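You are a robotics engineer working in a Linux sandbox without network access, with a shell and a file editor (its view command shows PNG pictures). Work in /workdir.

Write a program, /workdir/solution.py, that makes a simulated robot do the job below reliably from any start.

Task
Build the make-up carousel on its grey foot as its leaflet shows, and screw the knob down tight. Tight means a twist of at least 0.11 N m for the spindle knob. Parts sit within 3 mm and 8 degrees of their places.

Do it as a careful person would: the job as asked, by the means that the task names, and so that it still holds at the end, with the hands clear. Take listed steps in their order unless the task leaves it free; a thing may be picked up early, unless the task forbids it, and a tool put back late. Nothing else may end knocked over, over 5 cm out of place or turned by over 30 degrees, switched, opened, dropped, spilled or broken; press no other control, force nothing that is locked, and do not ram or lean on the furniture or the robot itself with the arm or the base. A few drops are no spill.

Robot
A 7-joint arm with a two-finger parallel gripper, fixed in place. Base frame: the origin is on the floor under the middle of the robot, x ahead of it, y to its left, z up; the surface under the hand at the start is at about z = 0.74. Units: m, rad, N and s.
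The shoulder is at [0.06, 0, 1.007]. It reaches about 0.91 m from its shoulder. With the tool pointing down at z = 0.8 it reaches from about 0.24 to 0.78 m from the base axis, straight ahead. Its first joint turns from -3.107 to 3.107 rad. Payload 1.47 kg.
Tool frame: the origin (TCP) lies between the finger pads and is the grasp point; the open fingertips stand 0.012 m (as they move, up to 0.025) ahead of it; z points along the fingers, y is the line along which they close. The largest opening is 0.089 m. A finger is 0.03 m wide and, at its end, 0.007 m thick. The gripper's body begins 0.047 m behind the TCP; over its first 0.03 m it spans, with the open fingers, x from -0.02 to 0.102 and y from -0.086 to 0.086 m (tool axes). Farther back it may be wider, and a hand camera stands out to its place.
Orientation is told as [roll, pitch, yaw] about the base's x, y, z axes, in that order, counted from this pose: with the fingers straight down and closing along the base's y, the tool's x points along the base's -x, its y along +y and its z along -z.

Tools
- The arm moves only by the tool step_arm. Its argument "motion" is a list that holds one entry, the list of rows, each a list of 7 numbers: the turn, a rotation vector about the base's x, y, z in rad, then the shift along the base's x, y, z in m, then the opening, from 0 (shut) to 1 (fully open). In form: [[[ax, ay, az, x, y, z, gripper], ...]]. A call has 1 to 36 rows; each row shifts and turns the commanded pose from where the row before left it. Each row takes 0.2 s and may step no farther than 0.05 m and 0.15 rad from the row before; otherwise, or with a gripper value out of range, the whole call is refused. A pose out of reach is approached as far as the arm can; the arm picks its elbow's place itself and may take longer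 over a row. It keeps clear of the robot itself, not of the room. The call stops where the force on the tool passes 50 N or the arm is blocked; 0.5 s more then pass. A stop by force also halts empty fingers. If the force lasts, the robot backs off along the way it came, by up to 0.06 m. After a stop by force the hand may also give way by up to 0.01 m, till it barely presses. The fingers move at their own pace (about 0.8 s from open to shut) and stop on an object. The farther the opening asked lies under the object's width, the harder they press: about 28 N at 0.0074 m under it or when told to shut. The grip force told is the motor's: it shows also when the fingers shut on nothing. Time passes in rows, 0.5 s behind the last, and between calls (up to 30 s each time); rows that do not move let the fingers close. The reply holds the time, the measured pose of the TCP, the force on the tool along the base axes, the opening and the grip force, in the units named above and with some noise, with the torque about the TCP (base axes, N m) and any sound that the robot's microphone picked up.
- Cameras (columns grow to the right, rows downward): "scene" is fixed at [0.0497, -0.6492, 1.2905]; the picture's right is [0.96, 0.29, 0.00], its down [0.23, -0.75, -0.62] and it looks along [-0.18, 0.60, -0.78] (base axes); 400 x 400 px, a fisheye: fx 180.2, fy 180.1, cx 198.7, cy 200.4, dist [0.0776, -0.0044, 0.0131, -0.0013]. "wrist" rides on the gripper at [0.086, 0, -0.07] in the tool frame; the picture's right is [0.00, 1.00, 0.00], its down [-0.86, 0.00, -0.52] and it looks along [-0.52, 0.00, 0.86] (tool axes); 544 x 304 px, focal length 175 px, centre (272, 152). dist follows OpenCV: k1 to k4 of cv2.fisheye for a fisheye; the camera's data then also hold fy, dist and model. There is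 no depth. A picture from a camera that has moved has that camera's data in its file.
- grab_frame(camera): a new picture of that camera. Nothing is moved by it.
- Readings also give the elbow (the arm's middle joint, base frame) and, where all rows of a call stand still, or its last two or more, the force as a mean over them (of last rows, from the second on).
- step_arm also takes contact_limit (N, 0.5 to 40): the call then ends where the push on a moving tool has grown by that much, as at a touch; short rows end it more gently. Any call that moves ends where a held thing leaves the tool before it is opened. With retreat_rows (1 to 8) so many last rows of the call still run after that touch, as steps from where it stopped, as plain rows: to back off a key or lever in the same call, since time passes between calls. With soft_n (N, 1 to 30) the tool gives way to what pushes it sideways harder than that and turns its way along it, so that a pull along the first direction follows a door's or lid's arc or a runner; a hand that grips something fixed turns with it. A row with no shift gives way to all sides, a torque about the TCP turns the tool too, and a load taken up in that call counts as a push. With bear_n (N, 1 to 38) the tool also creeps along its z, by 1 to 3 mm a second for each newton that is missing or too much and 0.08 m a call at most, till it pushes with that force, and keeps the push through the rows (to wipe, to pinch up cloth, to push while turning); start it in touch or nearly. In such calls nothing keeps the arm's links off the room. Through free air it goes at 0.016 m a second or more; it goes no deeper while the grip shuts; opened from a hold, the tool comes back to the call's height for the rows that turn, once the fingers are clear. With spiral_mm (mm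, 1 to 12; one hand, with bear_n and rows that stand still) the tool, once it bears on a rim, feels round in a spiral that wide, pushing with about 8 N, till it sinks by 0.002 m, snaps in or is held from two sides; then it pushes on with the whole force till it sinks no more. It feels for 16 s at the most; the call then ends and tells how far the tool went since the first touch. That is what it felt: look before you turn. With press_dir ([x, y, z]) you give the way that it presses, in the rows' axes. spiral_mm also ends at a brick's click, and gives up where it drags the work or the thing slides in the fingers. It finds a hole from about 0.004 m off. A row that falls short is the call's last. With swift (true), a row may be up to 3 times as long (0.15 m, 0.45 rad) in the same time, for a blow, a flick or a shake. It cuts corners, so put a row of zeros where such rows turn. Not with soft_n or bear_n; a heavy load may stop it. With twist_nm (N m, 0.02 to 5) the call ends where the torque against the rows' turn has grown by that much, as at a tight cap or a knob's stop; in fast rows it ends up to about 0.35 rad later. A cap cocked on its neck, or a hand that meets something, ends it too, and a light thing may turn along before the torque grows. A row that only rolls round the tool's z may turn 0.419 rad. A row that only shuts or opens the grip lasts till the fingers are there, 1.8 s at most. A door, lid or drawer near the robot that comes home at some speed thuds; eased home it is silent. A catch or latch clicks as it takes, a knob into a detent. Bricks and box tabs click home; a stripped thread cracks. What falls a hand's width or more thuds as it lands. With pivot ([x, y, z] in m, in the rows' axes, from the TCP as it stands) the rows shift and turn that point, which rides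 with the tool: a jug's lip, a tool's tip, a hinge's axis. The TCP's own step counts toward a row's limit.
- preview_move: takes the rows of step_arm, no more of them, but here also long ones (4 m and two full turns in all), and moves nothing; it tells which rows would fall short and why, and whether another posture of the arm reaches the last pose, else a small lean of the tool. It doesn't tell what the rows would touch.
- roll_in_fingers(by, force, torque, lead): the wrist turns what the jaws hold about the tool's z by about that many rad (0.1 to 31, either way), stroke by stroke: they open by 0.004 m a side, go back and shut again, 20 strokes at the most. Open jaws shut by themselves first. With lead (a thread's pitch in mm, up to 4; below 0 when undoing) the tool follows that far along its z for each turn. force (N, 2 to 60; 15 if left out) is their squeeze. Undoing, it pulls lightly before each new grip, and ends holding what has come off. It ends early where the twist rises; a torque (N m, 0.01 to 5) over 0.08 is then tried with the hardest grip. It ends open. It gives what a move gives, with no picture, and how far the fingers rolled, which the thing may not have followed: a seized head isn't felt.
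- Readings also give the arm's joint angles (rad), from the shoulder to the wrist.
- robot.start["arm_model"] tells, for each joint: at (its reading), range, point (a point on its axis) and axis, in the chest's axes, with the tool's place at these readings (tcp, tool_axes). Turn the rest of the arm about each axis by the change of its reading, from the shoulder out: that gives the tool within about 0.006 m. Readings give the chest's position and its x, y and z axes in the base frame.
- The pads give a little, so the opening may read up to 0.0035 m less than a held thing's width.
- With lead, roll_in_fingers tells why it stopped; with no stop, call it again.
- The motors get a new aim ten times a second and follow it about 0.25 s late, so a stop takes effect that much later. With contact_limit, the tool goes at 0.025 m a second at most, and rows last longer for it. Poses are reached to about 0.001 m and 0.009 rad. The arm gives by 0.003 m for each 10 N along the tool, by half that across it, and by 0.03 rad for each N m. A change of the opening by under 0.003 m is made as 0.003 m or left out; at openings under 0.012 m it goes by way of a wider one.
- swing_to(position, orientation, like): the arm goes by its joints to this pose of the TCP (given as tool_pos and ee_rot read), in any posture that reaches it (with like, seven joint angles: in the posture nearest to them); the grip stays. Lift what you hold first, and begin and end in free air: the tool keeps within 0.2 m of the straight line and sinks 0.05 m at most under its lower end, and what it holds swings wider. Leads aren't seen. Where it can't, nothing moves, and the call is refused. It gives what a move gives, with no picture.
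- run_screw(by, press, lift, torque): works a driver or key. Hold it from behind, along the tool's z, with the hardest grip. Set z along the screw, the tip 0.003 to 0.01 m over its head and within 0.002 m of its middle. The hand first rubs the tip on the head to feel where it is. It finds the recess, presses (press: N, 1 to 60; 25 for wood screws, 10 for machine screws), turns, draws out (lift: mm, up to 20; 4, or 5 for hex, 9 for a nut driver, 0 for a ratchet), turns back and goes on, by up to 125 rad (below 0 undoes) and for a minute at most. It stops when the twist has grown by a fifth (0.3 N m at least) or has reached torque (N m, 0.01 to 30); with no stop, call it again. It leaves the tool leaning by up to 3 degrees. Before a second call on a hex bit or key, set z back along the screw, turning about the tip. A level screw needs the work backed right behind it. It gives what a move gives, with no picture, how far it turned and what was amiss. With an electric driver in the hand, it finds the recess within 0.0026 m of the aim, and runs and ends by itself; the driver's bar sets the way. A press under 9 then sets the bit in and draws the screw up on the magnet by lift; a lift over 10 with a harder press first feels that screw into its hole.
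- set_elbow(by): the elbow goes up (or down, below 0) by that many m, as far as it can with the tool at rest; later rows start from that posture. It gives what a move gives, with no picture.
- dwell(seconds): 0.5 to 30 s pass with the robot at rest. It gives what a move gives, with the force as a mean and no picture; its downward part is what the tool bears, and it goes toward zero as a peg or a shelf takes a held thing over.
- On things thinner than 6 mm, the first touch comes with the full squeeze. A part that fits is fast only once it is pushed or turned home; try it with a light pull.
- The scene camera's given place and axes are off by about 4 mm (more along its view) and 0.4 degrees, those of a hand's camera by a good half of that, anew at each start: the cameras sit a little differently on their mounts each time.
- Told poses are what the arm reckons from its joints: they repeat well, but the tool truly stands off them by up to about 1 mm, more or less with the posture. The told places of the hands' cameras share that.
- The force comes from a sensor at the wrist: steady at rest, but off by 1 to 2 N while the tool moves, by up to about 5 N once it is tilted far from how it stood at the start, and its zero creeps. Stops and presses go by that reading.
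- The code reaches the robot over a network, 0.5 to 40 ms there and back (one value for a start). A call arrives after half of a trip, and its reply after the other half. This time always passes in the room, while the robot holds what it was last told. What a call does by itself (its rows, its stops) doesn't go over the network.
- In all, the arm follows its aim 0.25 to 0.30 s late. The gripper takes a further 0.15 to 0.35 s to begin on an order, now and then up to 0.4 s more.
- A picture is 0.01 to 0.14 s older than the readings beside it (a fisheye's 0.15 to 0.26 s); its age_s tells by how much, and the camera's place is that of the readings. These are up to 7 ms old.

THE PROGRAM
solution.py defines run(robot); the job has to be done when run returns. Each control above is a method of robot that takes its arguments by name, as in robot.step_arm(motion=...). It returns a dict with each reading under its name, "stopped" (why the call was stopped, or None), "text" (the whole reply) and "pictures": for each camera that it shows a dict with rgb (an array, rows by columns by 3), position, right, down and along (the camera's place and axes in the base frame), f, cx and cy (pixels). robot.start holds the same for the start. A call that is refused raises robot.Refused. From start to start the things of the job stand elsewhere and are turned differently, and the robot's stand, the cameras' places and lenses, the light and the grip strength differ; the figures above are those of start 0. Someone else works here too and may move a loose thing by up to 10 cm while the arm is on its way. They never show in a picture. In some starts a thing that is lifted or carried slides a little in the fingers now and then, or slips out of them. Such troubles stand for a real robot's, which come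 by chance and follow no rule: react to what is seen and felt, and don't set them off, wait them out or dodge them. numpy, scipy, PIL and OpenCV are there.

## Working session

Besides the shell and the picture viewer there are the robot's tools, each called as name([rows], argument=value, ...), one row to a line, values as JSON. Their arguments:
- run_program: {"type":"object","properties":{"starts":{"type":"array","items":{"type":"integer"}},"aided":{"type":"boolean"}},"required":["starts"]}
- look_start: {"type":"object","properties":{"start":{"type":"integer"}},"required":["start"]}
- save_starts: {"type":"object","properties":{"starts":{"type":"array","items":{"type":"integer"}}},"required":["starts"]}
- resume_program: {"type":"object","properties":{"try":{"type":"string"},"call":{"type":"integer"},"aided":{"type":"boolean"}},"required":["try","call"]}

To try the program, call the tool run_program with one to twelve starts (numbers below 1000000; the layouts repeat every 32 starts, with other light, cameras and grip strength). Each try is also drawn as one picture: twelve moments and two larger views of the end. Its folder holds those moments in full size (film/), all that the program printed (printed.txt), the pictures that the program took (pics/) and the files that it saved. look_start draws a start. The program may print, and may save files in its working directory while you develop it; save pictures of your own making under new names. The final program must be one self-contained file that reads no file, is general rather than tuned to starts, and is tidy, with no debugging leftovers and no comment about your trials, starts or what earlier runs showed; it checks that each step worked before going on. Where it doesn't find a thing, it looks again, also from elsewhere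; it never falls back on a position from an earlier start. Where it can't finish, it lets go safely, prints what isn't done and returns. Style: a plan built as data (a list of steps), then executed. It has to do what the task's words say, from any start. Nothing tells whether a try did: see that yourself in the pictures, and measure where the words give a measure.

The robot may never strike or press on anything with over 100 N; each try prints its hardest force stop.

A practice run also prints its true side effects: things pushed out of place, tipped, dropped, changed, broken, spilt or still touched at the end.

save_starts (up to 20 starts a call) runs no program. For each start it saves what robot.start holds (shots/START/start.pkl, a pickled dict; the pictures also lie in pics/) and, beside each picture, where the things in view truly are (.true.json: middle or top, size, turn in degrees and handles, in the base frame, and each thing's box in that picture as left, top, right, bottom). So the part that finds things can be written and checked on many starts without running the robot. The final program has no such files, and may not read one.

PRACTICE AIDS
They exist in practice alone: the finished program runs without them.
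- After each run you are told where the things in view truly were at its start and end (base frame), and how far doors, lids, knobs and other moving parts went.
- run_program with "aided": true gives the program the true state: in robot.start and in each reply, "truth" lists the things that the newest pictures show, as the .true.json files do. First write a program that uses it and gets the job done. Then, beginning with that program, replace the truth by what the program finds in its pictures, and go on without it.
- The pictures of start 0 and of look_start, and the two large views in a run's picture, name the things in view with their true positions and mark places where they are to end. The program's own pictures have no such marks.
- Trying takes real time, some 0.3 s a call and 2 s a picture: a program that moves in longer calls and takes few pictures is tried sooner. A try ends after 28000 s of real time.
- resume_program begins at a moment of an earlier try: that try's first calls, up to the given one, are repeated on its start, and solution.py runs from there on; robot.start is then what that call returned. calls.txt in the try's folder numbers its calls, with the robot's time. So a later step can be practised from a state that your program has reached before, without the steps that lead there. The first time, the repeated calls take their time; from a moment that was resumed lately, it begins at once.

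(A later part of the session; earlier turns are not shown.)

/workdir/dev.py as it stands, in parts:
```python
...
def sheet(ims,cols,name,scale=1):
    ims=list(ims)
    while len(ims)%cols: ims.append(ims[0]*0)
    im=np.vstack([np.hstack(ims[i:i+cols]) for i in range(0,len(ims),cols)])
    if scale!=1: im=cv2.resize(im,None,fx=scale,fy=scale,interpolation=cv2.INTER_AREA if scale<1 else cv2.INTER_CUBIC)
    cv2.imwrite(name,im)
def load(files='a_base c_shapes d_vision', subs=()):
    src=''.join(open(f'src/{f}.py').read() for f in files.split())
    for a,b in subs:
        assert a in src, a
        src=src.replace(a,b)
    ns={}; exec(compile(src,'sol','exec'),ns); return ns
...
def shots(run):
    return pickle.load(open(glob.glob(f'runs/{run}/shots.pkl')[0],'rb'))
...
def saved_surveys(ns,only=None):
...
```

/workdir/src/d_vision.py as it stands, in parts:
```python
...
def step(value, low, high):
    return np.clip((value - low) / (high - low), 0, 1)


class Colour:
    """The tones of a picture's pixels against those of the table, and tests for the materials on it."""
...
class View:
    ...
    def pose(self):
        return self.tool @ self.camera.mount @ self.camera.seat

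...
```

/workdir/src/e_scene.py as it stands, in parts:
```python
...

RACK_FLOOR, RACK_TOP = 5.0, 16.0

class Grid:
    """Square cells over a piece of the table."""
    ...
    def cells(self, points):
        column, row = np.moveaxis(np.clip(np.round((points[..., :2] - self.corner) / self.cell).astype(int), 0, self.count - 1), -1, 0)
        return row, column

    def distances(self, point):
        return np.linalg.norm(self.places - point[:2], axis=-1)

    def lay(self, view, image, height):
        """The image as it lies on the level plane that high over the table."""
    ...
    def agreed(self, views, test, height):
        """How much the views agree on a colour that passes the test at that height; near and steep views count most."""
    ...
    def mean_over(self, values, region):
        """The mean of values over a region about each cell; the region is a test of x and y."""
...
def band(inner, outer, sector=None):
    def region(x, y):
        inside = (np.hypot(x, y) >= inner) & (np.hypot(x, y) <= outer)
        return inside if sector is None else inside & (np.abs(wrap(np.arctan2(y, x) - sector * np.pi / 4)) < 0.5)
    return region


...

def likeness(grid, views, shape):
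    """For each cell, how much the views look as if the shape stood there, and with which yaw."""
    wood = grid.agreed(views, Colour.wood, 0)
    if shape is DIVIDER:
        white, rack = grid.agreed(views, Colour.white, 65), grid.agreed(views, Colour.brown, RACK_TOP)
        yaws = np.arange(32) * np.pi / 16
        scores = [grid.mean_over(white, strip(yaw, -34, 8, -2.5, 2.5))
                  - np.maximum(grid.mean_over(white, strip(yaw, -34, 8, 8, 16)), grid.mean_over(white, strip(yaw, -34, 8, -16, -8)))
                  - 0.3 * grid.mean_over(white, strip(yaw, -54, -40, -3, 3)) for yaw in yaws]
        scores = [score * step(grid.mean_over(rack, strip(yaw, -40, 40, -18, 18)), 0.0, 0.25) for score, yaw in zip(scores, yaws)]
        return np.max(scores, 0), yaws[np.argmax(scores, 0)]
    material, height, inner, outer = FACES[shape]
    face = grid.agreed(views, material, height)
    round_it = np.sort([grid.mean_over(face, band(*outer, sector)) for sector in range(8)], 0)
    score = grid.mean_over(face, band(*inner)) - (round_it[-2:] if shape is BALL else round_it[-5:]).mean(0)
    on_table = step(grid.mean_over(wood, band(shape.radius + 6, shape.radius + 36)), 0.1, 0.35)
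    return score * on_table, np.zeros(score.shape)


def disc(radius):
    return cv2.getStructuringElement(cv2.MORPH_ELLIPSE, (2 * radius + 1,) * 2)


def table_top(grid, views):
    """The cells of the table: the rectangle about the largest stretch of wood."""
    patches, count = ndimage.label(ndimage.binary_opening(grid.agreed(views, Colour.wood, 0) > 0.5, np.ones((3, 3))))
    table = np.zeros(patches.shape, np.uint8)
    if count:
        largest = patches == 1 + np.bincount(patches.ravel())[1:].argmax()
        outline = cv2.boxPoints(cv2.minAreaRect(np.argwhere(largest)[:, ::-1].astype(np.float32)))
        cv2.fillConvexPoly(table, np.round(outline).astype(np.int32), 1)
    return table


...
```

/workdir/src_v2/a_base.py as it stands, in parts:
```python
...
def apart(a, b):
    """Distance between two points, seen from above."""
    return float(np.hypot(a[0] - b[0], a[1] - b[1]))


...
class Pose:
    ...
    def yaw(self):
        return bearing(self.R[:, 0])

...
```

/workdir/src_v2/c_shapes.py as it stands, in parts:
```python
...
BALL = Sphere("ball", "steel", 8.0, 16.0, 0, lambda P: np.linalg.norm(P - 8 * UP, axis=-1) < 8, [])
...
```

View /workdir/start0/pics/000_scene.png

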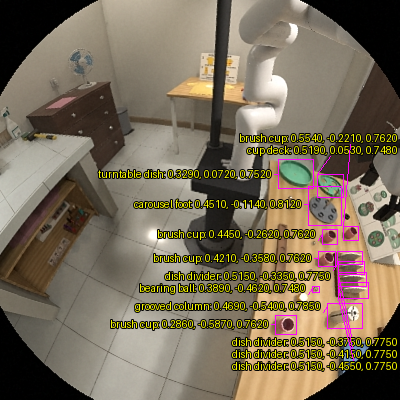

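```bash
cd /workdir; cat t15.py; cat t14.py; ls runs/024_start1 | head; ls v | head -50; cat runs/024_start1/log.txt | grep -v elbow | head -150
```

```text
import dev,numpy as np,cv2,sys
ns=dev.load('a_base c_shapes d_vision e_scene'); globals().update({k:v for k,v in ns.items() if not k.startswith('__')})
np.set_printoptions(suppress=True,precision=2,linewidth=200)
crops=[]
for name,V,T in dev.saved_surveys(ns):
    foot=T['foot'][-1]; coarse,grid=Grid(foot,720,4.0),Grid(foot,720,2.5)
    table=table_top(coarse,V); heights=obstacle_heights(coarse,V)*cv2.erode(table,disc(2))
    allowed=(table*(cv2.erode(heights,disc(3))<200))[coarse.cells(grid.places)]*(grid.distances(SHOULDER)<930)
    score=likeness(grid,V,BALL)[0]*allowed
    for n,r in dict(foot=76,dish=90,deck=75,cup=25,column=26,collar=20,knob=21,divider=20).items():
        for t in T.get(n,[]): score[grid.distances(t)<r]=0
    out=[]
    for k in range(9):
        i=np.unravel_index(score.argmax(),score.shape); p=grid.places[i]; d=min(apart(p,t) for t in T['ball'])
        out.append('%.2f%s'%(score[i],'(%.0f)'%d if d<9 else 'X'))
        if d>9 and score[i]>.13:
            v=min(V,key=lambda v:apart(v.pose.p,p)); u,dd=v.project(np.r_[p,750][None]); u=u[0]; h=50*175/dd[0]
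            im=cv2.warpAffine(v.rgb[...,::-1],np.array([[50/h,0,50-50/h*u[0]],[0,50/h,50-50/h*u[1]]]),(100,100),flags=cv2.INTER_CUBIC); cv2.putText(im,name[-7:]+' %.2f'%score[i],(1,10),0,.35,(0,0,255)); crops.append(im)
        score[grid.distances(p)<14]=0
    print(name,len(T['ball']),*out)
dev.sheet(crops,12,'v/a.png')
import dev,numpy as np,cv2,pickle
ns=dev.load('a_base c_shapes d_vision e_scene'); globals().update({k:v for k,v in ns.items() if not k.startswith('__')})
np.set_printoptions(suppress=True,precision=2,linewidth=200)
sets=[]
for name,V,T in dev.survey_sets(ns):
    sets.append((name,[dict(rgb=v.rgb,tool=(v.tool.p,v.tool.R),opening=v.opening,focal=v.focal,centre=v.centre) for v in V],dict(mount=(V[0].camera.mount.p,V[0].camera.mount.R),seat=(V[0].camera.seat.p,V[0].camera.seat.R),wood=V[0].camera.wood),T))
    print(name,len(V),V[0].opening,{k:len(v) for k,v in T.items() if k in 'ball cup foot knob collar column dish deck divider'.split()})
pickle.dump(sets,open('data/surveys.pkl','wb'))
calls.txt
film
film.png
log.txt
pics
printed.txt
shots.pkl
solution.py
a.png
all0.png
all1.png
all2.png
all3.png
b.png
s0.png
w0.png
w1.png
[0 #0 c1] STEP find the foot and the parts
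   REFUSED swing_to {'position': [0.2363917255278932, -0.27890134306828357, 1.07], 'orientation': [0.0, 0.40000000000000013, 2.1347364793369143], 'like': [-1.0068561742528783, 0.0, 0.0, 1.9, 0.0, 1.2, 0.0]} it found no way there; nothing moved
   REFUSED swing_to {'position': [0.35293143001309, -0.1519578142462117, 1.07], 'orientation': [0.0, 0.40000000000000013, 2.6630587890502158], 'like': [-0.4785338645395776, 0.0, 0.0, 1.9, 0.0, 1.2, 0.0]} it found no way there; nothing moved
   REFUSED swing_to {'position': [0.2377071528351334, -0.2780650424473212, 1.07], 'orientation': [0.0, 0.3999999999999999, 2.1394600134519166], 'like': [-1.0021326401378765, 0.0, 0.0, 1.9, 0.0, 1.2, 0.0]} it found no way there; nothing moved
   REFUSED swing_to {'position': [0.07486638756576881, -0.3296649670813451, 1.07], 'orientation': [-1.1102230246251565e-16, 0.40000000000000013, 1.615861237853618], 'like': [-1.5257314157361752, 0.0, 0.0, 1.9, 0.0, 1.2, 0.0]} it found no way there; nothing moved
[55 #15 c51] carousel [ 476.74 -125.72  738.84] r[0.0, 0.0, 0.98] 0.59 | err [ 0.7 -0.7 -1.2] yaw -1 tilt 0
[55 #15 c51] STEP make room round the foot
[55 #15 c51] STEP ball 1 into its seat
[81 #19 c66] carousel [ 476.94 -126.58  738.84] r[0.0, 0.0, 0.973] 0.53 | err [ 0.9 -1.6 -1.2] yaw -1 tilt 0
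[88 #20 c72]   level -1.00 True -0.44 [-0.13 -0.05 -0.09]
[88 #20 c72] lowered -0.44
[92 #21 c75] seated view | err [ 1.  -1.9 10.3] yaw 0 tilt 33
[92 #21 c75] STEP ball 2 into its seat
[114 #25 c90] carousel [ 476.83 -125.42  738.84] r[0.0, 0.0, 0.99] 0.52 | err [ 0.8 -0.4 -1.2] yaw -0 tilt 0
[121 #26 c96]   level -1.00 True -0.74 [ 0.03 -0.11  0.09]
[121 #26 c96] lowered -0.74
[124 #27 c99] seated view | err [ 0.2 -0.6 10.3] yaw 0 tilt 36
[124 #27 c99] STEP ball 3 into its seat
[146 #31 c114] carousel [ 478.33 -124.97  738.84] r[0.0, 0.0, 0.985] 0.42 | err [ 2.3  0.  -1.2] yaw -1 tilt 0
[153 #32 c120]   level -1.00 True -1.04 [ 0.07 -0.01 -0.13]
[153 #32 c120] lowered -1.04
[156 #33 c123] seated view | err [ 1.4  1.  10.3] yaw 0 tilt 19
[156 #33 c123] STEP ball 4 into its seat
[181 #37 c138] carousel [ 476.58 -125.6   738.84] r[0.0, 0.0, 0.991] 0.43 | err [ 0.6 -0.6 -1.2] yaw -0 tilt 0
[188 #38 c144]   level -1.00 True -1.04 [ 0.02 -0.16 -0.17]
[188 #38 c144] lowered -1.04
[191 #39 c147] seated view | err [ 21.3 -42.7  10.3] yaw 0 tilt 19
[191 #39 c147] STEP ball 5 into its seat
[200 #41 c154] RESCUE ball [ 195. -283.  740.] r[0.0, 0.0, 0.0] -> ball [ 212. -342.  740.] r[0.0, 0.0, -0.0]
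[215 #43 c163] carousel [ 476.48 -125.7   738.84] r[0.0, 0.0, 1.043] 0.40 | err [ 0.5 -0.7 -1.2] yaw 3 tilt 0
[222 #44 c169]   level -1.00 True -1.03 [ 0.09 -0.02  0.04]
[222 #44 c169] lowered -1.03
[225 #45 c172] seated view | err [ 1.3 -0.4 10.3] yaw 0 tilt 37
[225 #45 c172] STEP ball 6 into its seat
[225 #45 c172] TROUBLE the hand cannot get at the ball || []
   REFUSED swing_to {'position': [0.2640979750529026, -0.25931451285900825, 1.07], 'orientation': [0.0, 0.3999999999999999, 2.237601582233818], 'like': [-0.9039910713559747, 0.0, 0.0, 1.9, 0.0, 1.2, 0.0]} it found no way there; nothing moved
   REFUSED swing_to {'position': [0.0813251288773528, -0.3293102471505621, 1.07], 'orientation': [1.1102230246251565e-16, 0.3999999999999999, 1.6354629902957747], 'like': [-1.5061296632940187, 0.0, 0.0, 1.9, 0.0, 1.2, 0.0]} it found no way there; nothing moved
[288 #60 c222] carousel [ 477.18 -125.87  738.84] r[0.0, 0.0, 0.995] 0.33 | err [ 1.2 -0.9 -1.2] yaw -0 tilt 0
[295 #61 c228]   level -1.00 True -0.64 [0.2  0.04 0.06]
[295 #61 c228] lowered -0.64
[298 #62 c231] seated view | err [ 0.1 -1.4 10.3] yaw 0 tilt 66
[298 #62 c231] STEP dish over the spindle
[307 #63 c235] sight dish [329.08  82.35 740.  ] r[-0.0, -0.0, 0.0] 0.67 | err [ 0.1 -1.7 -0. ] yaw 0 tilt 0
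[308 #64 c237] sight dish [329.14  82.33 740.  ] r[-0.0, -0.0, 0.0] 0.50 | err [ 0.1 -1.7 -0. ] yaw 0 tilt 0
[314 #65 c241] gripped dish [ -0.4  -82.26  31.14] r[-3.141, -0.013, 0.0] 0.48 | err [ 0.7 -1.7  0.1] yaw 0 tilt 0
[321 #66 c246] hold dish [ -0.52 -82.83  32.33] r[3.139, 0.013, 0.003] 0.56 | err [ 0.9 -0.5 -0.6] yaw 0 tilt 1
[321 #66 c246] carousel [ 477.27 -125.63  738.84] r[0.0, 0.0, 0.936] 0.35 | err [ 1.3 -0.6 -1.2] yaw -3 tilt 0
[326 #67 c250] hold dish [ -0.53 -82.88  32.39] r[3.14, 0.013, 0.003] 0.52 | err [ 0.1 -0.8 -1. ] yaw 0 tilt 0
[329 #67 c252]   level 109 True 108.56 [0.03 0.12 0.07]
[332 #67 c254]   level 94 False 100.16 [-0.97 -0.89 -0.05]
[334 #67 c256]   level 94 True 94.96 [-0.26  0.02  0.27]
[340 #67 c258]   level 26 True 26.16 [0.06 0.12 0.12]
[341 #67 c260]   level 24 True 24.96 [-0.07  0.23  0.14]
[346 #67 c262]   level -1.00 True 0.56 [-0.05  0.01  2.29]
[346 #67 c262] lowered 0.56
[353 #68 c268] carousel [ 477.53 -125.82  738.84] r[0.0, 0.0, 0.934] 0.48 | err [ 0.5 -0.8 -1.2] yaw -3 tilt 0
[353 #68 c268] seated dish [ 0.02  0.03 -0.02] r[0.0, 0.0, -0.0] 0.64 | err [ 0.5 -0.8 -1.2] yaw 0 tilt 0
[353 #68 c268] STEP column over the spindle
[361 #69 c273] sight column [ 331.86 -391.02  740.  ] r[-0.0, -0.0, 2.847] 0.55 | err [-0.1 -1.   0.5] yaw 0 tilt 0
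[362 #70 c275] RESCUE column [0. 0. 0.] r[0.0, 0.0, 0.0] -> column [ 332. -390.  740.] r[0.0, 0.0, 2.845]
[370 #71 c279] gripped column [ 1.77  0.23 81.8 ] r[1.209, 2.899, -0.002] 0.31 | err [ 0.5 -2.1  0.5] yaw 0 tilt 0
[379 #72 c284] hold column [ 0.25  0.14 82.94] r[1.199, 2.9, -0.0] 0.67 | err [ 0.3 -1.  -0.9] yaw 0 tilt 0
[379 #72 c284] carousel [ 477.25 -125.51  738.84] r[0.0, 0.0, 1.053] 0.48 | err [ 0.2 -0.5 -1.2] yaw 3 tilt 0
[383 #73 c288] hold column [ 0.25  0.13 82.96] r[1.199, 2.9, -0.0] 0.67 | err [ 0.9 -0.7 -0.7] yaw -0 tilt 0
[386 #73 c290]   level 105 True 104.76 [-0.03  0.05  0.06]
[389 #73 c292]   level 90 True 89.76 [ 0.62 -0.1  -0.3 ]
[394 #73 c294]   level 26 True 26.06 [3.62 0.34 2.06]
[396 #73 c296]   level 24 True 23.56 [ 0.69 -0.06  0.47]
[401 #73 c298]   level -1.00 True 1.36 [-1.1  -0.03  4.08]
[401 #73 c298] lowered 1.36
[408 #74 c304] carousel [ 477.08 -125.48  738.84] r[0.0, -0.0, 1.044] 0.59 | err [ 1.1 -0.5 -1.2] yaw 3 tilt 0
[408 #74 c304] seated column [ 0.37 -0.01  0.78] r[-0.002, -0.002, 0.014] 0.63 | err [ 0.1 -0.5 -0.7] yaw -0 tilt 0
[408 #74 c304] STEP divider 1 into its groove
[413 #75 c308] sight divider [ 515.76 -285.22  745.  ] r[0.0, 0.0, -3.136] 0.42 | err [ 0.8 -0.2 -0. ] yaw 0 tilt 0
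[415 #76 c310] sight divider [ 544.32 -404.01  745.  ] r[0.0, 0.0, -0.013] 0.23 | err [29.3  1.  -0. ] yaw 179 tilt 0
[415 #76 c310] RESCUE divider [ 544.32 -404.01  745.  ] r[0.0, 0.0, -0.013] -> divider [ 515. -285.  745.] r[-0.0, -0.0, -3.142]
[422 #77 c314] gripped divider [-0.53 -0.01 60.4 ] r[0.002, -3.14, -0.002] 0.57 | err [-0.1 -0.9  0. ] yaw 0 tilt 0
[432 #78 c319] hold divider [-1.68  0.08 61.06] r[-0.002, 3.122, -0.0] 0.63 | err [1.4 0.2 0. ] yaw -0 tilt 0
[432 #78 c319] carousel [ 477.5  -125.75  738.84] r[0.0, -0.0, 1.048] 0.50 | err [ 1.5 -0.7 -1.2] yaw 3 tilt 0
[436 #79 c323] hold divider [-1.9   0.05 61.38] r[-0.002, 3.123, 0.001] 0.66 | err [ 1.4  0.2 -0.7] yaw -0 tilt 0
[440 #79 c325]   level 78.40 True 78.16 [ 0.24 -0.01  0.18]
[443 #79 c327]   level 63.40 True 63.56 [ 0.09 -0.02  0.04]
[447 #79 c329]   level 26 True 26.36 [-0.01  0.04  0.01]
[449 #79 c331]   level 24 True 24.16 [-0.11  0.32 -0.06]
[453 #79 c333]   level -1.00 True 1.16 [-1.02  0.53  3.78]
[453 #79 c333] lowered 1.16
[460 #80 c339] carousel [ 476.73 -125.7   738.84] r[0.0, -0.0, 1.021] 0.51 | err [-0.3 -0.7 -1.2] yaw 1 tilt 0
[460 #80 c339] seated divider [ 0.05 -0.78  0.13] r[-0.005, 0.001, 0.024] 0.68 | err [ 0.6 -0.7 -1.2] yaw -2 tilt 0
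[460 #80 c339] STEP divider 2 into its groove
[468 #81 c343] sight divider [ 515.8  -325.12  745.  ] r[0.0, -0.0, -3.132] 0.45 | err [ 0.8 -0.1 -0. ] yaw 1 tilt 0
[471 #82 c345] sight divider [ 543.96 -404.52  745.  ] r[-0.0, 0.0, -0.009] 0.20 | err [29.   0.5  0. ] yaw 180 tilt 0
[471 #82 c345] RESCUE divider [ 543.96 -404.52  745.  ] r[-0.0, 0.0, -0.009] -> divider [ 515. -325.  745.] r[-0.0, -0.0, -3.142]
[478 #83 c349] gripped divider [-0.25  0.09 60.8 ] r[0.001, -3.141, 0.0] 0.53 | err [-0.  -1.2  0. ] yaw -0 tilt 0
[485 #84 c354] hold divider [-1.3   0.02 61.46] r[-0.002, 3.122, 0.001] 0.85 | err [-0.2 -0.2  0.2] yaw -0 tilt 0
[485 #84 c354] carousel [ 476.71 -125.42  738.84] r[0.0, -0.0, 1.018] 0.61 | err [-0.3 -0.4 -1.2] yaw 1 tilt 0
[490 #85 c358] hold divider [ 0.62 -0.16 61.56] r[0.002, -3.138, -0.006] 0.86 | err [ 1.1 -1.1 -0.2] yaw 0 tilt 0
[493 #85 c360]   level 78.40 True 78.46 [-0.02 -0.02 -0.02]
[496 #85 c362]   level 63.40 True 63.36 [ 0.09 -0.07 -0.13]
[500 #85 c364]   level 26 True 26.16 [0.02 0.03 0.04]
[502 #85 c366]   level 24 True 24.26 [-0.07  0.1  -0.1 ]
[506 #85 c368]   level -1.00 True 0.96 [-0.36  0.12  3.41]
[506 #85 c368] lowered 0.96
[513 #86 c374] carousel [ 477.06 -125.54  738.84] r[0.0, -0.0, 1.012] 0.65 | err [ 0.1 -0.5 -1.2] yaw 1 tilt 0
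[513 #86 c374] seated divider [-0.13 -0.05 -0.1 ] r[0.001, -0.001, 0.011] 0.73 | err [-0.7 -0.3 -1.2] yaw -1 tilt 0
[513 #86 c374] STEP divider 3 into its groove
[519 #87 c378] sight divider [ 515.48 -365.05  745.  ] r[0.0, -0.0, -3.139] 0.38 | err [ 0.5 -0.  -0. ] yaw 0 tilt 0
[522 #88 c380] sight divider [ 515.22 -365.31  745.  ] r[-0.0, 0.0, 3.138] 0.40 | err [ 0.2 -0.3 -0. ] yaw -0 tilt 0
[528 #89 c384] gripped divider [-0.29 -0.17 60.9 ] r[-0.002, 3.138, 0.011] 0.49 | err [ 0.2 -0.5  0. ] yaw -0 tilt 0
[537 #90 c389] hold divider [-2.67 -0.07 63.06] r[0.0, 3.12, 0.007] 0.72 | err [-1.  -1.7 -1.8] yaw 0 tilt 0
[537 #90 c389] carousel [ 477.09 -125.48  738.84] r[0.0, -0.0, 1.011] 0.51 | err [ 0.1 -0.5 -1.2] yaw 1 tilt 0
[542 #91 c393] hold divider [ 0.38 -0.33 61.35] r[0.003, -3.142, -0.015] 0.72 | err [0.2 0.3 0.1] yaw -0 tilt 0
[545 #91 c395]   level 78.40 True 78.67 [-0.19  0.08  0.1 ]
[548 #91 c397]   level 63.40 True 63.17 [-0.09  0.03 -0.03]
[552 #91 c399]   level 26 True 26.37 [-0.05  0.01 -0.15]
[554 #91 c401]   level 24 True 24.17 [-0.04  0.08 -0.1 ]
[558 #91 c403]   level -1.00 True 0.97 [-0.14 -0.02  2.67]
[558 #91 c403] lowered 0.97
[566 #92 c409] carousel [ 476.83 -125.93  738.84] r[0.0, -0.0, 1.02] 0.50 | err [-0.2 -0.9 -1.2] yaw 1 tilt 0
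[566 #92 c409] seated divider [0.01 0.13 0.  ] r[-0.005, -0.0, 0.001] 0.63 | err [-0.1 -0.9 -1.2] yaw 0 tilt 0
[566 #92 c409] STEP divider 4 into its groove
[578 #93 c413] sight divider [ 514.03 -405.48  745.  ] r[0.0, 0.0, 3.137] 0.40 | err [-1.  -0.5 -0. ] yaw -0 tilt 0
[580 #94 c415] sight divider [ 513.98 -405.43  745.  ] r[0.0, 0.0, 3.14] 0.40 | err [-1.  -0.4  0. ] yaw -0 tilt 0
[587 #95 c419] gripped divider [ 0.08  0.14 60.9 ] r[3.138, 0.002, 0.004] 0.50 | err [-1.1 -0.9  0. ] yaw -0 tilt 0
[596 #96 c424] hold divider [-2.34 -0.04 61.44] r[-3.141, -0.003, -0.071] 0.76 | err [ 0.3 -0.2  0.2] yaw -0 tilt 0
[596 #96 c424] carousel [ 476.83 -125.66  738.84] r[0.0, -0.0, 1.026] 0.53 | err [-0.2 -0.7 -1.2] yaw 2 tilt 0
[601 #97 c428] hold divider [ 0.58  0.13 61.52] r[3.14, -0.002, -0.017] 0.75 | err [ 1.2 -1.3 -0.4] yaw -0 tilt 0
[604 #97 c430]   level 78.40 True 78.07 [-0.2   0.14 -0.06]
[608 #97 c432]   level 63.40 True 62.87 [-0.01  0.07  0.11]
[612 #97 c434]   level 26 True 25.97 [-0.12  0.03  0.08]
[614 #97 c436]   level 24 True 24.47 [0.06 0.03 0.04]
[618 #97 c438]   level -1.00 True 1.37 [-0.31  0.21  3.43]
[618 #97 c438] lowered 1.37
[625 #98 c444] carousel [ 477.17 -125.39  738.84] r[0.0, -0.0, 1.028] 0.63 | err [ 0.2 -0.4 -1.2] yaw 2 tilt 0
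[625 #98 c444] seated divider [0.69 0.13 1.4 ] r[-0.001, -0.002, -0.002] 0.47 | err [ 0.3 -1.  -1.2] yaw -0 tilt 0
[625 #98 c444] STEP deck onto the column
[634 #99 c449] sight deck [538.83  71.64 740.  ] r[0.0, 0.0, -1.56] 0.66 | err [ 0.8 -0.4 -0. ] yaw -0 tilt 0
[636 #100 c451] sight deck [538.44  71.74 740.  ] r[0.0, 0.0, -1.561] 0.53 | err [ 0.4 -0.3 -0. ] yaw -0 tilt 0
[641 #101 c455] gripped deck [-0.67 66.45 31.32] r[1.91, 2.492, 0.009] 0.50 | err [0.3 0.5 0. ] yaw 1 tilt 0
[648 #102 c460] hold deck [-0.94 67.31 32.74] r[-1.907, -2.496, -0.015] 0.69 | err [ 0.3 -1.1 -1.2] yaw -0 tilt 1
[648 #102 c460] carousel [ 477.27 -125.59  738.84] r[0.0, 0.0, 1.028] 0.63 | err [ 0.3 -0.6 -1.2] yaw 2 tilt 0
[654 #103 c464] hold deck [-0.91 67.29 32.88] r[-1.906, -2.496, -0.019] 0.66 | err [ 0.2 -0.7 -0.5] yaw -0 tilt 0
[657 #103 c466]   level 26 True 26.36 [ 0.03 -0.09 -0.07]
[658 #103 c468]   level 24 True 23.96 [ 0.05 -0.12 -0.06]
[661 #103 c470]   level 20 True 20.06 [ 0.    0.01 -0.11]
[665 #103 c472]   level -1.00 True 0.06 [0.1  0.93 2.48]
[665 #103 c472] lowered 0.06
[672 #104 c478] carousel [ 477.1  -126.3   738.84] r[0.0, 0.0, 1.032] 0.56 | err [ 0.1 -1.3 -1.2] yaw 2 tilt 0
[672 #104 c478] seated deck [ 0.23 -0.13 -0.44] r[-0.006, -0.002, 0.001] 0.58 | err [ 0.1 -0.3 -1.2] yaw 0 tilt 0
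[672 #104 c478] STEP collar over the spindle
[680 #105 c482] sight collar [236.84 -62.75 740.  ] r[-0.0, 0.0, -0.002] 0.44 | err [-1.2 -1.8 -0. ] yaw 0 tilt 0
```

View /workdir/runs/024_start1/film.png

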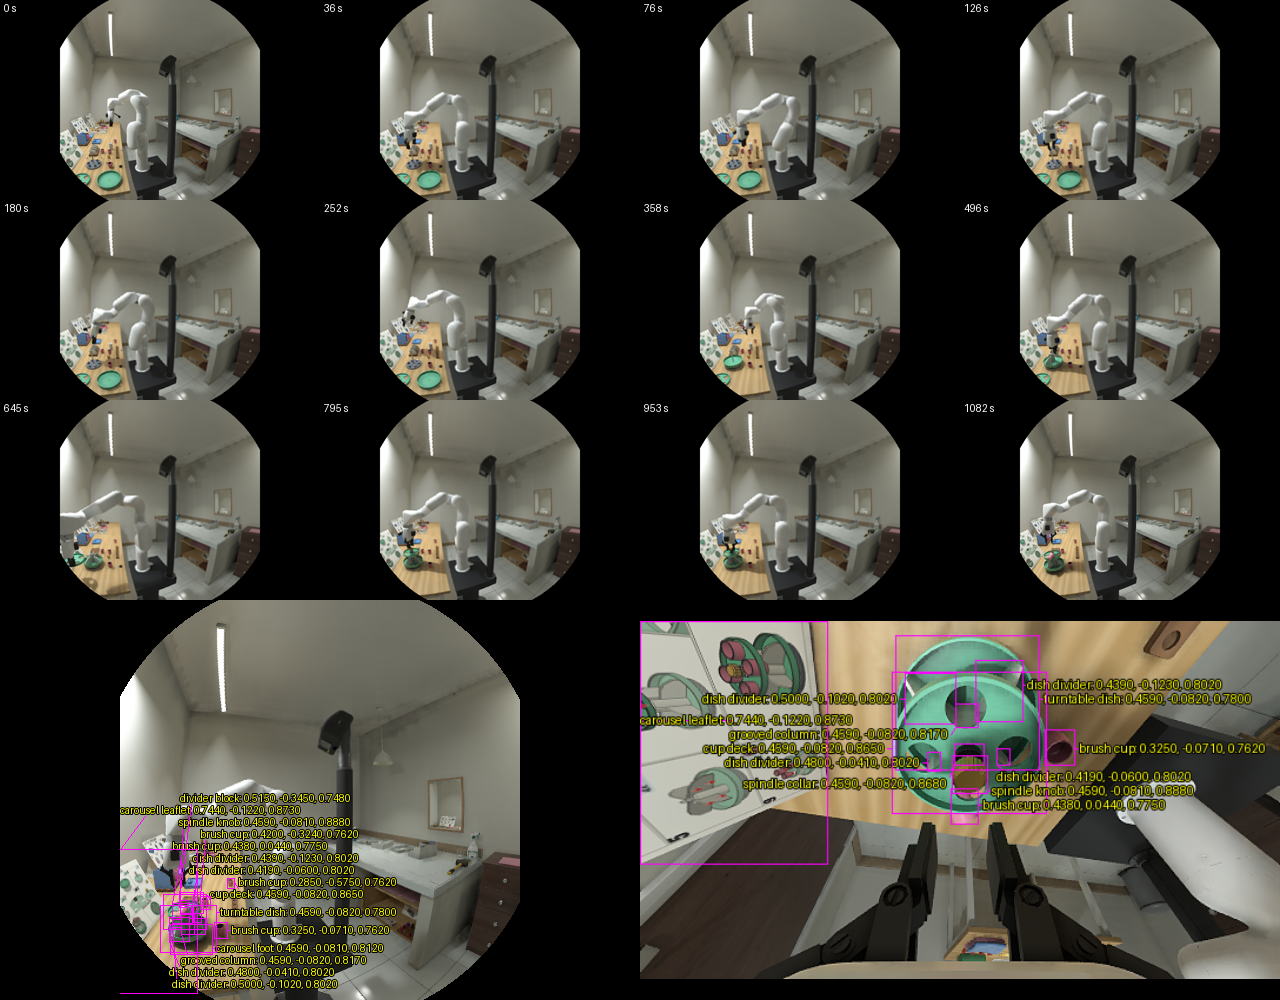

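```bash
cd /workdir; time python t15.py; python - <<'E'
import dev,cv2
D=dev.shots('028_start2')['shots']
ks=[k for k,x in enumerate(D) if 'survey' in x['tag']][:11]
dev.sheet([D[k]['pic']['rgb'][...,::-1] for k in ks],3,'v/b.png')
E
```

```text
old2 6 0.83(1) 0.77(1) 0.72(2) 0.50(0) 0.49(1) 0.44X 0.37(2) 0.21X 0.20X
old3 6 0.72(1) 0.70(2) 0.68(2) 0.66(3) 0.64(2) 0.60(3) 0.32X 0.15X 0.14X
old7 6 0.73(2) 0.64(3) 0.63(2) 0.62(3) 0.62(2) 0.49(4) 0.30X 0.13X 0.12X
old0 6 0.82(2) 0.81(2) 0.72(3) 0.68(2) 0.67(1) 0.60(1) 0.12X 0.11X 0.11X
old1 6 0.79(3) 0.66(3) 0.66(4) 0.62(2) 0.56(4) 0.22(3) 0.16X 0.14X 0.12X
old12 5 0.68(2) 0.63(1) 0.62(1) 0.60X 0.57(0) 0.50(2) 0.12X 0.11X 0.11X
old14 6 0.78(2) 0.75(2) 0.71(2) 0.69(1) 0.65(2) 0.18X 0.17X 0.15X 0.13X
old18 6 0.80(3) 0.76(4) 0.71(4) 0.71(2) 0.65(2) 0.64(2) 0.15X 0.13X 0.12X
old19 5 0.68(2) 0.58(2) 0.47(1) 0.45(1) 0.42(1) 0.41X 0.23X 0.22X 0.20X
old22 6 0.85(1) 0.82(1) 0.77(2) 0.71(2) 0.68(2) 0.49(3) 0.12X 0.12X 0.11X
old25 5 0.68(2) 0.66(3) 0.65(3) 0.65(1) 0.58(2) 0.27X 0.17X 0.13X 0.13X
old27 6 0.85(2) 0.75(2) 0.66(1) 0.64(1) 0.64(0) 0.58(2) 0.14X 0.13X 0.12X
old31 6 0.68(2) 0.66(3) 0.64(3) 0.62(3) 0.62(4) 0.56(3) 0.15X 0.11X 0.11X
old4 6 0.86(2) 0.78(0) 0.72(2) 0.69(0) 0.64(3) 0.55(2) 0.15X 0.14X 0.11X
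old8 5 0.88(2) 0.79(1) 0.70X 0.68(4) 0.64(2) 0.63(2) 0.23X 0.14X 0.13X
021_start1 6 0.74(3) 0.70(4) 0.64(3) 0.63(2) 0.55(4) 0.18X 0.17(3) 0.15X 0.14X
021_start2 6 0.75(1) 0.74(1) 0.66(2) 0.60(1) 0.54(0) 0.38(2) 0.25X 0.25X 0.18X
021_start3 5 0.79(1) 0.70(2) 0.67X 0.65(2) 0.63(2) 0.59(3) 0.27X 0.25X 0.18X
021_start4 6 0.85(2) 0.77(2) 0.77(0) 0.75(0) 0.68(2) 0.67(3) 0.11X 0.10X 0.10X
024_start1 6 0.79(3) 0.75(3) 0.67(4) 0.58(4) 0.42(2) 0.15X 0.14X 0.12X 0.11X
028_start0 6 0.91(2) 0.89(2) 0.76(3) 0.72(2) 0.65(1) 0.63(3) 0.13X 0.12X 0.12X
028_start14 5 0.76(2) 0.72(1) 0.72(2) 0.72(2) 0.71(2) 0.21X 0.15X 0.14X 0.13X
028_start2 6 0.80(1) 0.79(1) 0.69(2) 0.58(1) 0.49(0) 0.46(2) 0.29X 0.21X 0.21X
028_start27 6 0.89(2) 0.83(1) 0.72(1) 0.67(0) 0.66(1) 0.58(2) 0.15X 0.13X 0.13X
real	0m25.747s
user	0m28.133s
sys	0m1.351s
```

View /workdir/v/b.png

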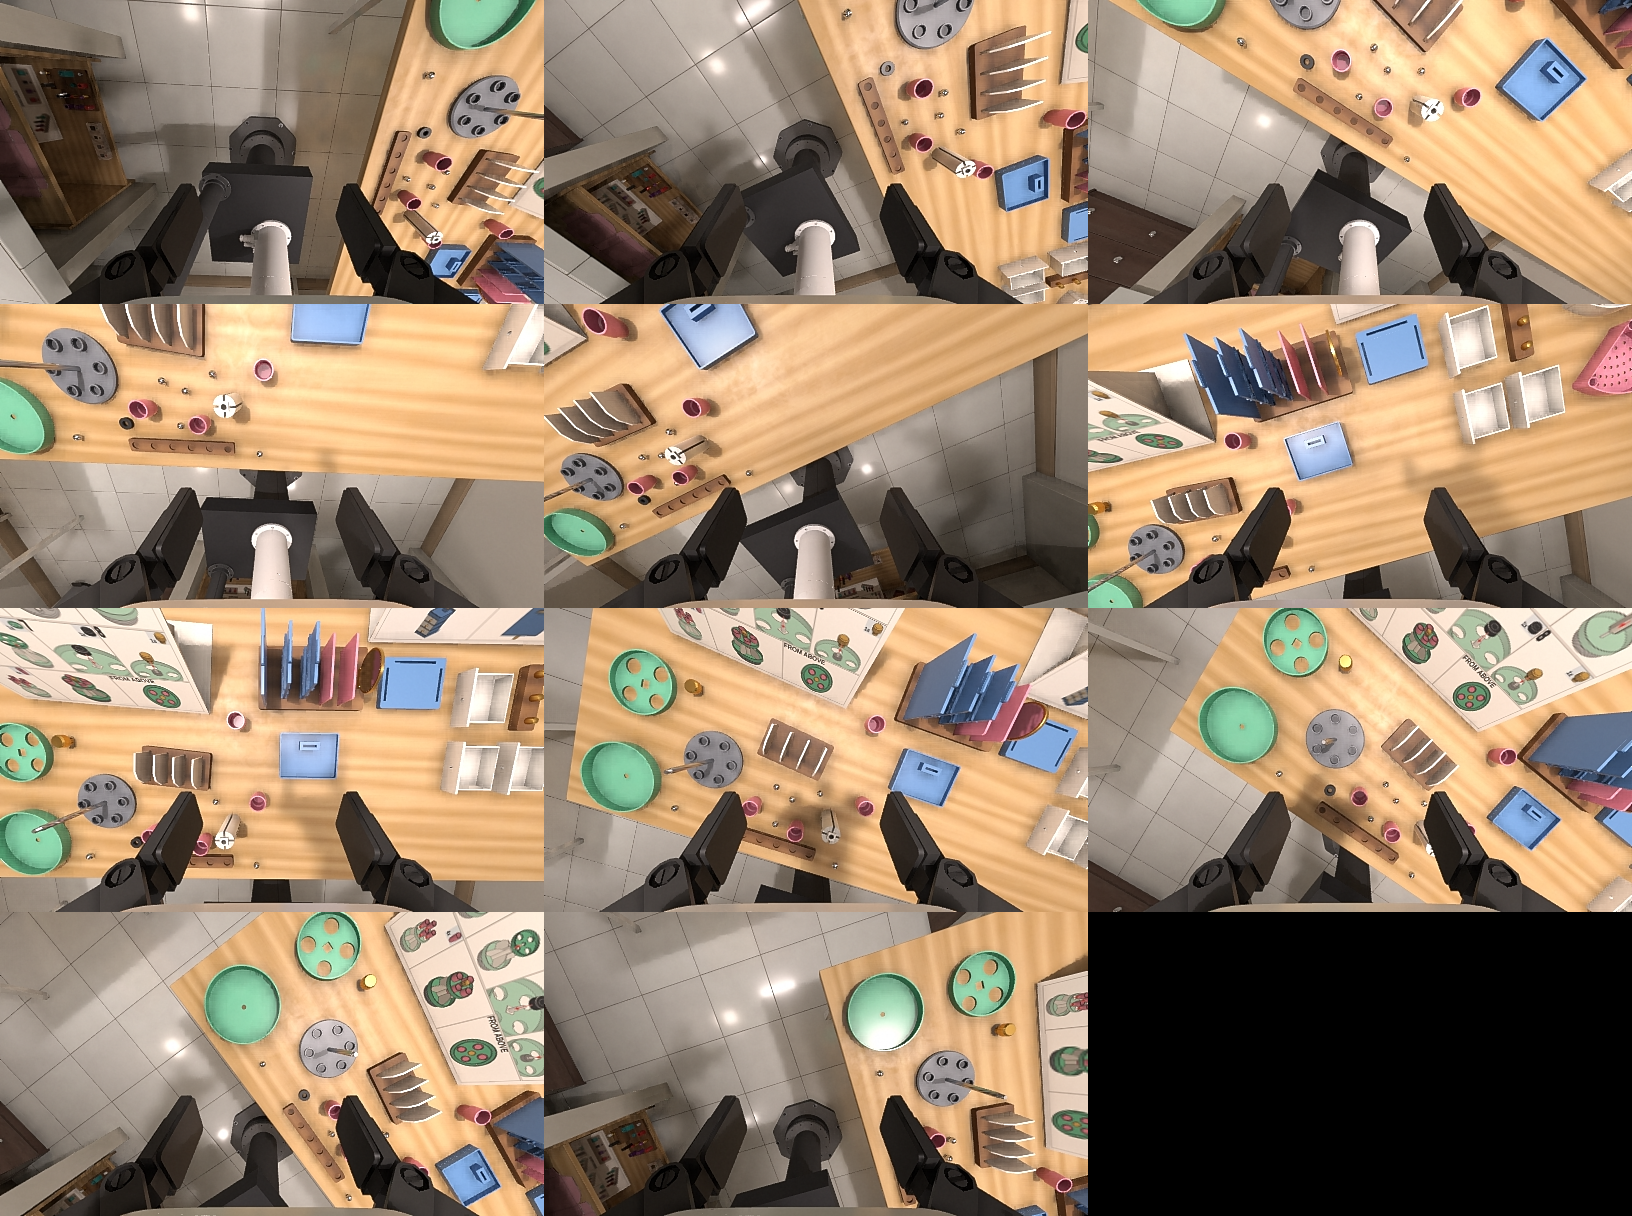

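```bash
cd /workdir; cat > t16.py <<'E'
import dev,numpy as np,cv2,sys
ns=dev.load('a_base c_shapes d_vision e_scene'); globals().update({k:v for k,v in ns.items() if not k.startswith('__')})
np.set_printoptions(suppress=True,precision=2,linewidth=200)
crops=[]
for name,V,T in dev.saved_surveys(ns,['old1','old14','old25','021_start1','024_start1','old2']):
    foot=T['foot'][-1]; coarse,grid=Grid(foot,720,4.0),Grid(foot,720,2.5)
    table=table_top(coarse,V)
    score=likeness(grid,V,BALL)[0]
    balls=sorted(T['ball'],key=lambda t:score[grid.distances(t)<6].max())
    p=balls[0]; print(name,p,score[grid.distances(p)<6].max(), cv2.distanceTransform(table,cv2.DIST_L2,3)[coarse.cells(p)]*4)
    g=Grid(p,50,0.5)
    vs=sorted(V,key=lambda v:apart(v.pose.p,p))
    for v in vs[:5]:
        crops.append(np.clip(g.lay(v,v.rgb[...,2],8)[...,None]*[1,0,0]+g.lay(v,v.rgb[...,1],8)[...,None]*[0,1,0]+g.lay(v,v.rgb[...,0],8)[...,None]*[0,0,1],0,255).astype(np.uint8))
    f=g.agreed(V,Colour.steel,11); im=np.clip(f*200+50,0,255).astype(np.uint8)[...,None].repeat(3,2); im[...,2][table[coarse.cells(g.places)]==0]=255; crops.append(im)
dev.sheet(crops,6,'v/a.png')
E
python t16.py
```

```text
old2 [487.   206.   748.    -1.61] 0.37216136 187.18001
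old1 [ 212.   -342.    748.     -0.54] 0.2193591 15.28
old14 [ 212.   -103.    748.      2.25] 0.0931083 15.28
old25 [291.   426.   748.     1.22] 0.5778889 171.90009
021_start1 [ 212.   -342.    748.     -0.54] 0.17335695 19.1
024_start1 [ 212.   -342.    748.     -0.54] 0.05664885 15.28
```

View /workdir/v/a.png

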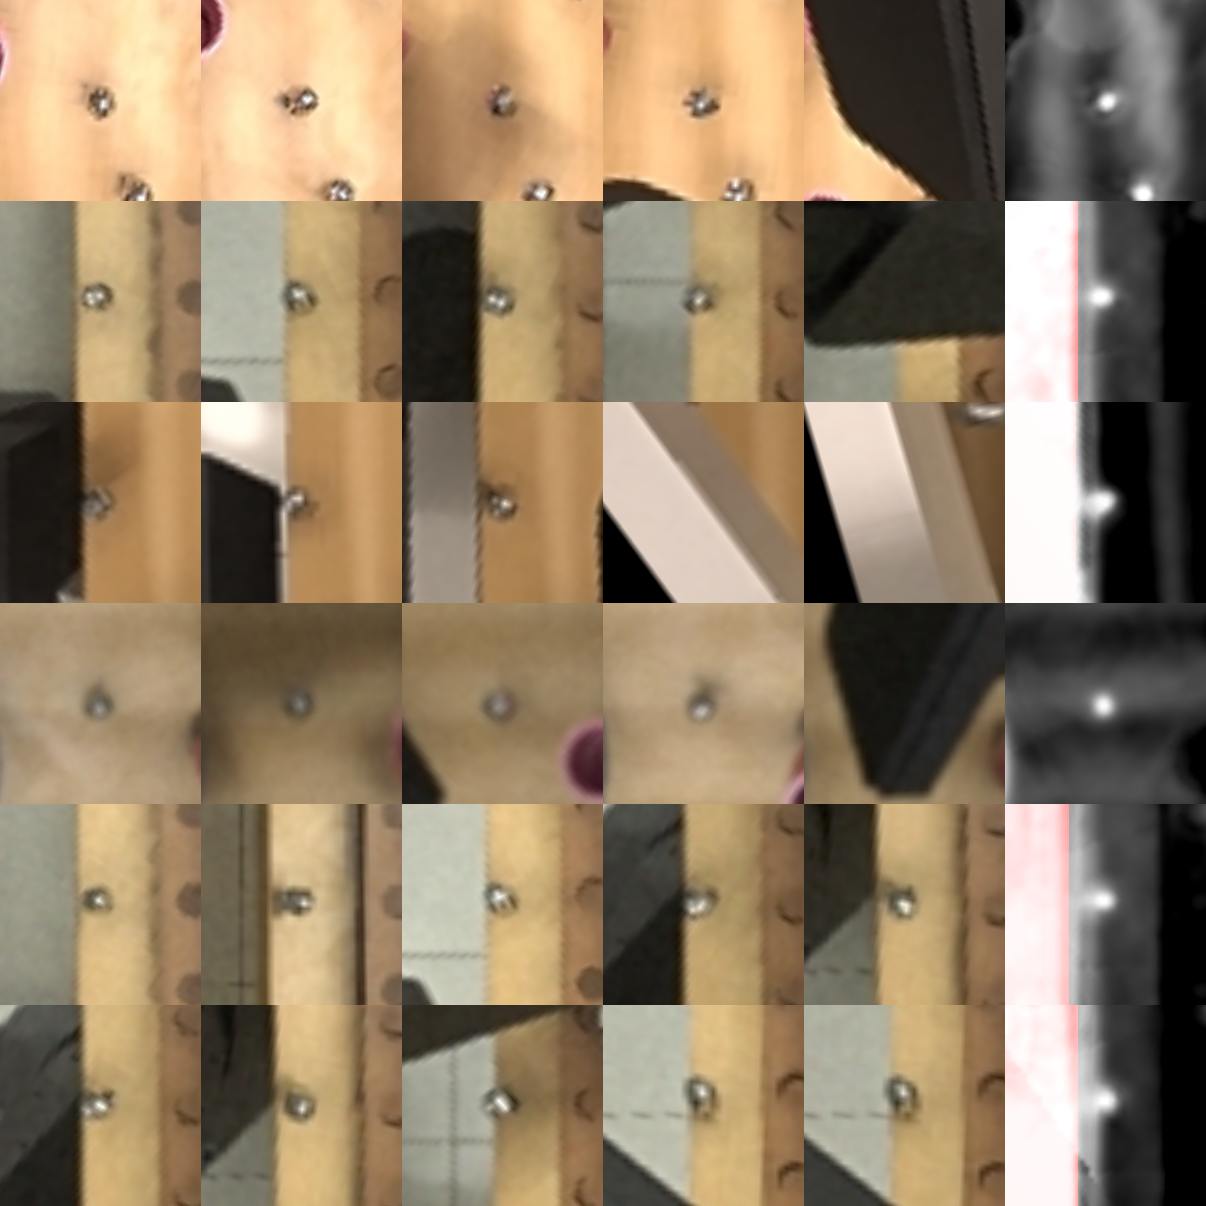

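```bash
cd /workdir; cp -r src src_v3; python - <<'E'
s=open('src/e_scene.py').read()
s=s.replace('''def likeness(grid, views, shape):
    """For each cell, how much the views look as if the shape stood there, and with which yaw."""
    wood = grid.agreed(views, Colour.wood, 0)
''','''def likeness(grid, views, shape, table, lift=0.0):
    """For each cell, how much the views look as if the shape stood there (lift above the table), and with which yaw."""
''')
s=s.replace('''    face = grid.agreed(views, material, height)
''','''    face, wood = grid.agreed(views, material, height + lift) * table, grid.agreed(views, Colour.wood, 0) * table
''')
s=s.replace('''    on_table = step(grid.mean_over(wood, band(shape.radius + 6, shape.radius + 36)), 0.1, 0.35)
    return score * on_table, np.zeros(score.shape)''','''    about = band(shape.radius + 6, shape.radius + 36)
    in_the_open = step(grid.mean_over(wood, about) / (grid.mean_over(table, about) + 0.01), 0.1, 0.35)
    return score * in_the_open * table, np.zeros(score.shape)''')
s=s.replace('''    """The cells of the table: the rectangle about the largest stretch of wood."""''','''    """The cells of the table: the rectangle about the largest stretch of wood, less its rim."""''')
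s=s.replace('''        cv2.fillConvexPoly(table, np.round(outline).astype(np.int32), 1)
    return table''','''        cv2.fillConvexPoly(table, np.round(outline).astype(np.int32), 1)
    return cv2.erode(table, disc(round(RIM / grid.cell))).astype(np.float32)''')
s=s.replace("RACK_FLOOR, RACK_TOP = 5.0, 16.0","RACK_FLOOR, RACK_TOP, RIM = 5.0, 16.0, 8.0")
open('src/e_scene.py','w').write(s)
s=open('t15.py').read()
s=s.replace("*cv2.erode(table,disc(2))","*table").replace("likeness(grid,V,BALL)","likeness(grid,V,BALL,table[coarse.cells(grid.places)])")
open('t15.py','w').write(s)
E
python t15.py
```

```text
old2 6 0.83(1) 0.77(1) 0.72(2) 0.50(0) 0.49(1) 0.44X 0.43X 0.37(2) 0.31X
old3 6 0.72(1) 0.70(2) 0.68(2) 0.66(3) 0.64(2) 0.60(3) 0.32X 0.22X 0.19X
old7 6 0.73(2) 0.64(3) 0.63(2) 0.62(3) 0.62(2) 0.58(1) 0.30X 0.30X 0.29X
old0 6 0.82(2) 0.81(2) 0.72(3) 0.68(2) 0.67(1) 0.60(1) 0.40X 0.25X 0.24X
old1 6 0.79(3) 0.69(3) 0.66(3) 0.66(4) 0.62(2) 0.56(4) 0.33X 0.31X 0.29X
old12 5 0.68(2) 0.63(1) 0.62(1) 0.60X 0.57(0) 0.50(2) 0.44X 0.27X 0.26X
old14 6 0.82(3) 0.78(2) 0.75(2) 0.71(2) 0.69(1) 0.65(2) 0.40X 0.23X 0.22X
old18 6 0.80(3) 0.76(4) 0.71(4) 0.71(2) 0.65(2) 0.64(2) 0.39X 0.35X 0.30X
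old19 5 0.68(2) 0.65(1) 0.65X 0.58(2) 0.54X 0.47(1) 0.42(1) 0.29X 0.25X
old22 6 0.85(1) 0.82(1) 0.77(2) 0.71(2) 0.68(2) 0.62(2) 0.32X 0.30X 0.27X
old25 5 0.69X 0.68(2) 0.66(3) 0.65(3) 0.65(1) 0.58(2) 0.43X 0.32X 0.31X
old27 6 0.85(2) 0.75(2) 0.66(1) 0.64(1) 0.64(0) 0.58(2) 0.30X 0.24X 0.22X
old31 6 0.68(2) 0.66(3) 0.64(3) 0.62(3) 0.62(4) 0.56(3) 0.27X 0.23X 0.19X
old4 6 0.86(2) 0.78(0) 0.72(2) 0.69(0) 0.64(3) 0.55(2) 0.50X 0.32X 0.31X
old8 5 0.88(2) 0.79(1) 0.70X 0.68(4) 0.64(2) 0.63(2) 0.30X 0.23X 0.21X
021_start1 6 0.74(3) 0.70(4) 0.64(3) 0.63(2) 0.62(3) 0.55(4) 0.30X 0.27X 0.26X
021_start2 6 0.75(1) 0.74(1) 0.66(2) 0.60(1) 0.54(0) 0.38(2) 0.27X 0.25X 0.25X
021_start3 5 0.79(1) 0.70(2) 0.67X 0.65(2) 0.63(2) 0.59(3) 0.30X 0.28X 0.28X
021_start4 6 0.85(2) 0.77(2) 0.77(0) 0.75(0) 0.68(2) 0.67(3) 0.40X 0.23X 0.23X
024_start1 6 0.79(3) 0.75(3) 0.74(3) 0.67(4) 0.58(4) 0.42(2) 0.28X 0.26X 0.26X
028_start0 6 0.91(2) 0.89(2) 0.76(3) 0.72(2) 0.65(1) 0.63(3) 0.34X 0.34X 0.32X
028_start14 5 0.87X 0.76(2) 0.72(1) 0.72(2) 0.72(2) 0.71(2) 0.24X 0.22X 0.22X
028_start2 6 0.80(1) 0.79(1) 0.69(2) 0.58(1) 0.49(0) 0.46(2) 0.33X 0.32X 0.29X
028_start27 6 0.89(2) 0.83(1) 0.72(1) 0.67(0) 0.66(1) 0.58(2) 0.33X 0.33X 0.26X
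```

```bash
cd /workdir; sed -i 's/score\[i\]>.13/score[i]>.29/' t15.py; python t15.py >/dev/null
```

```text
(no output)
```

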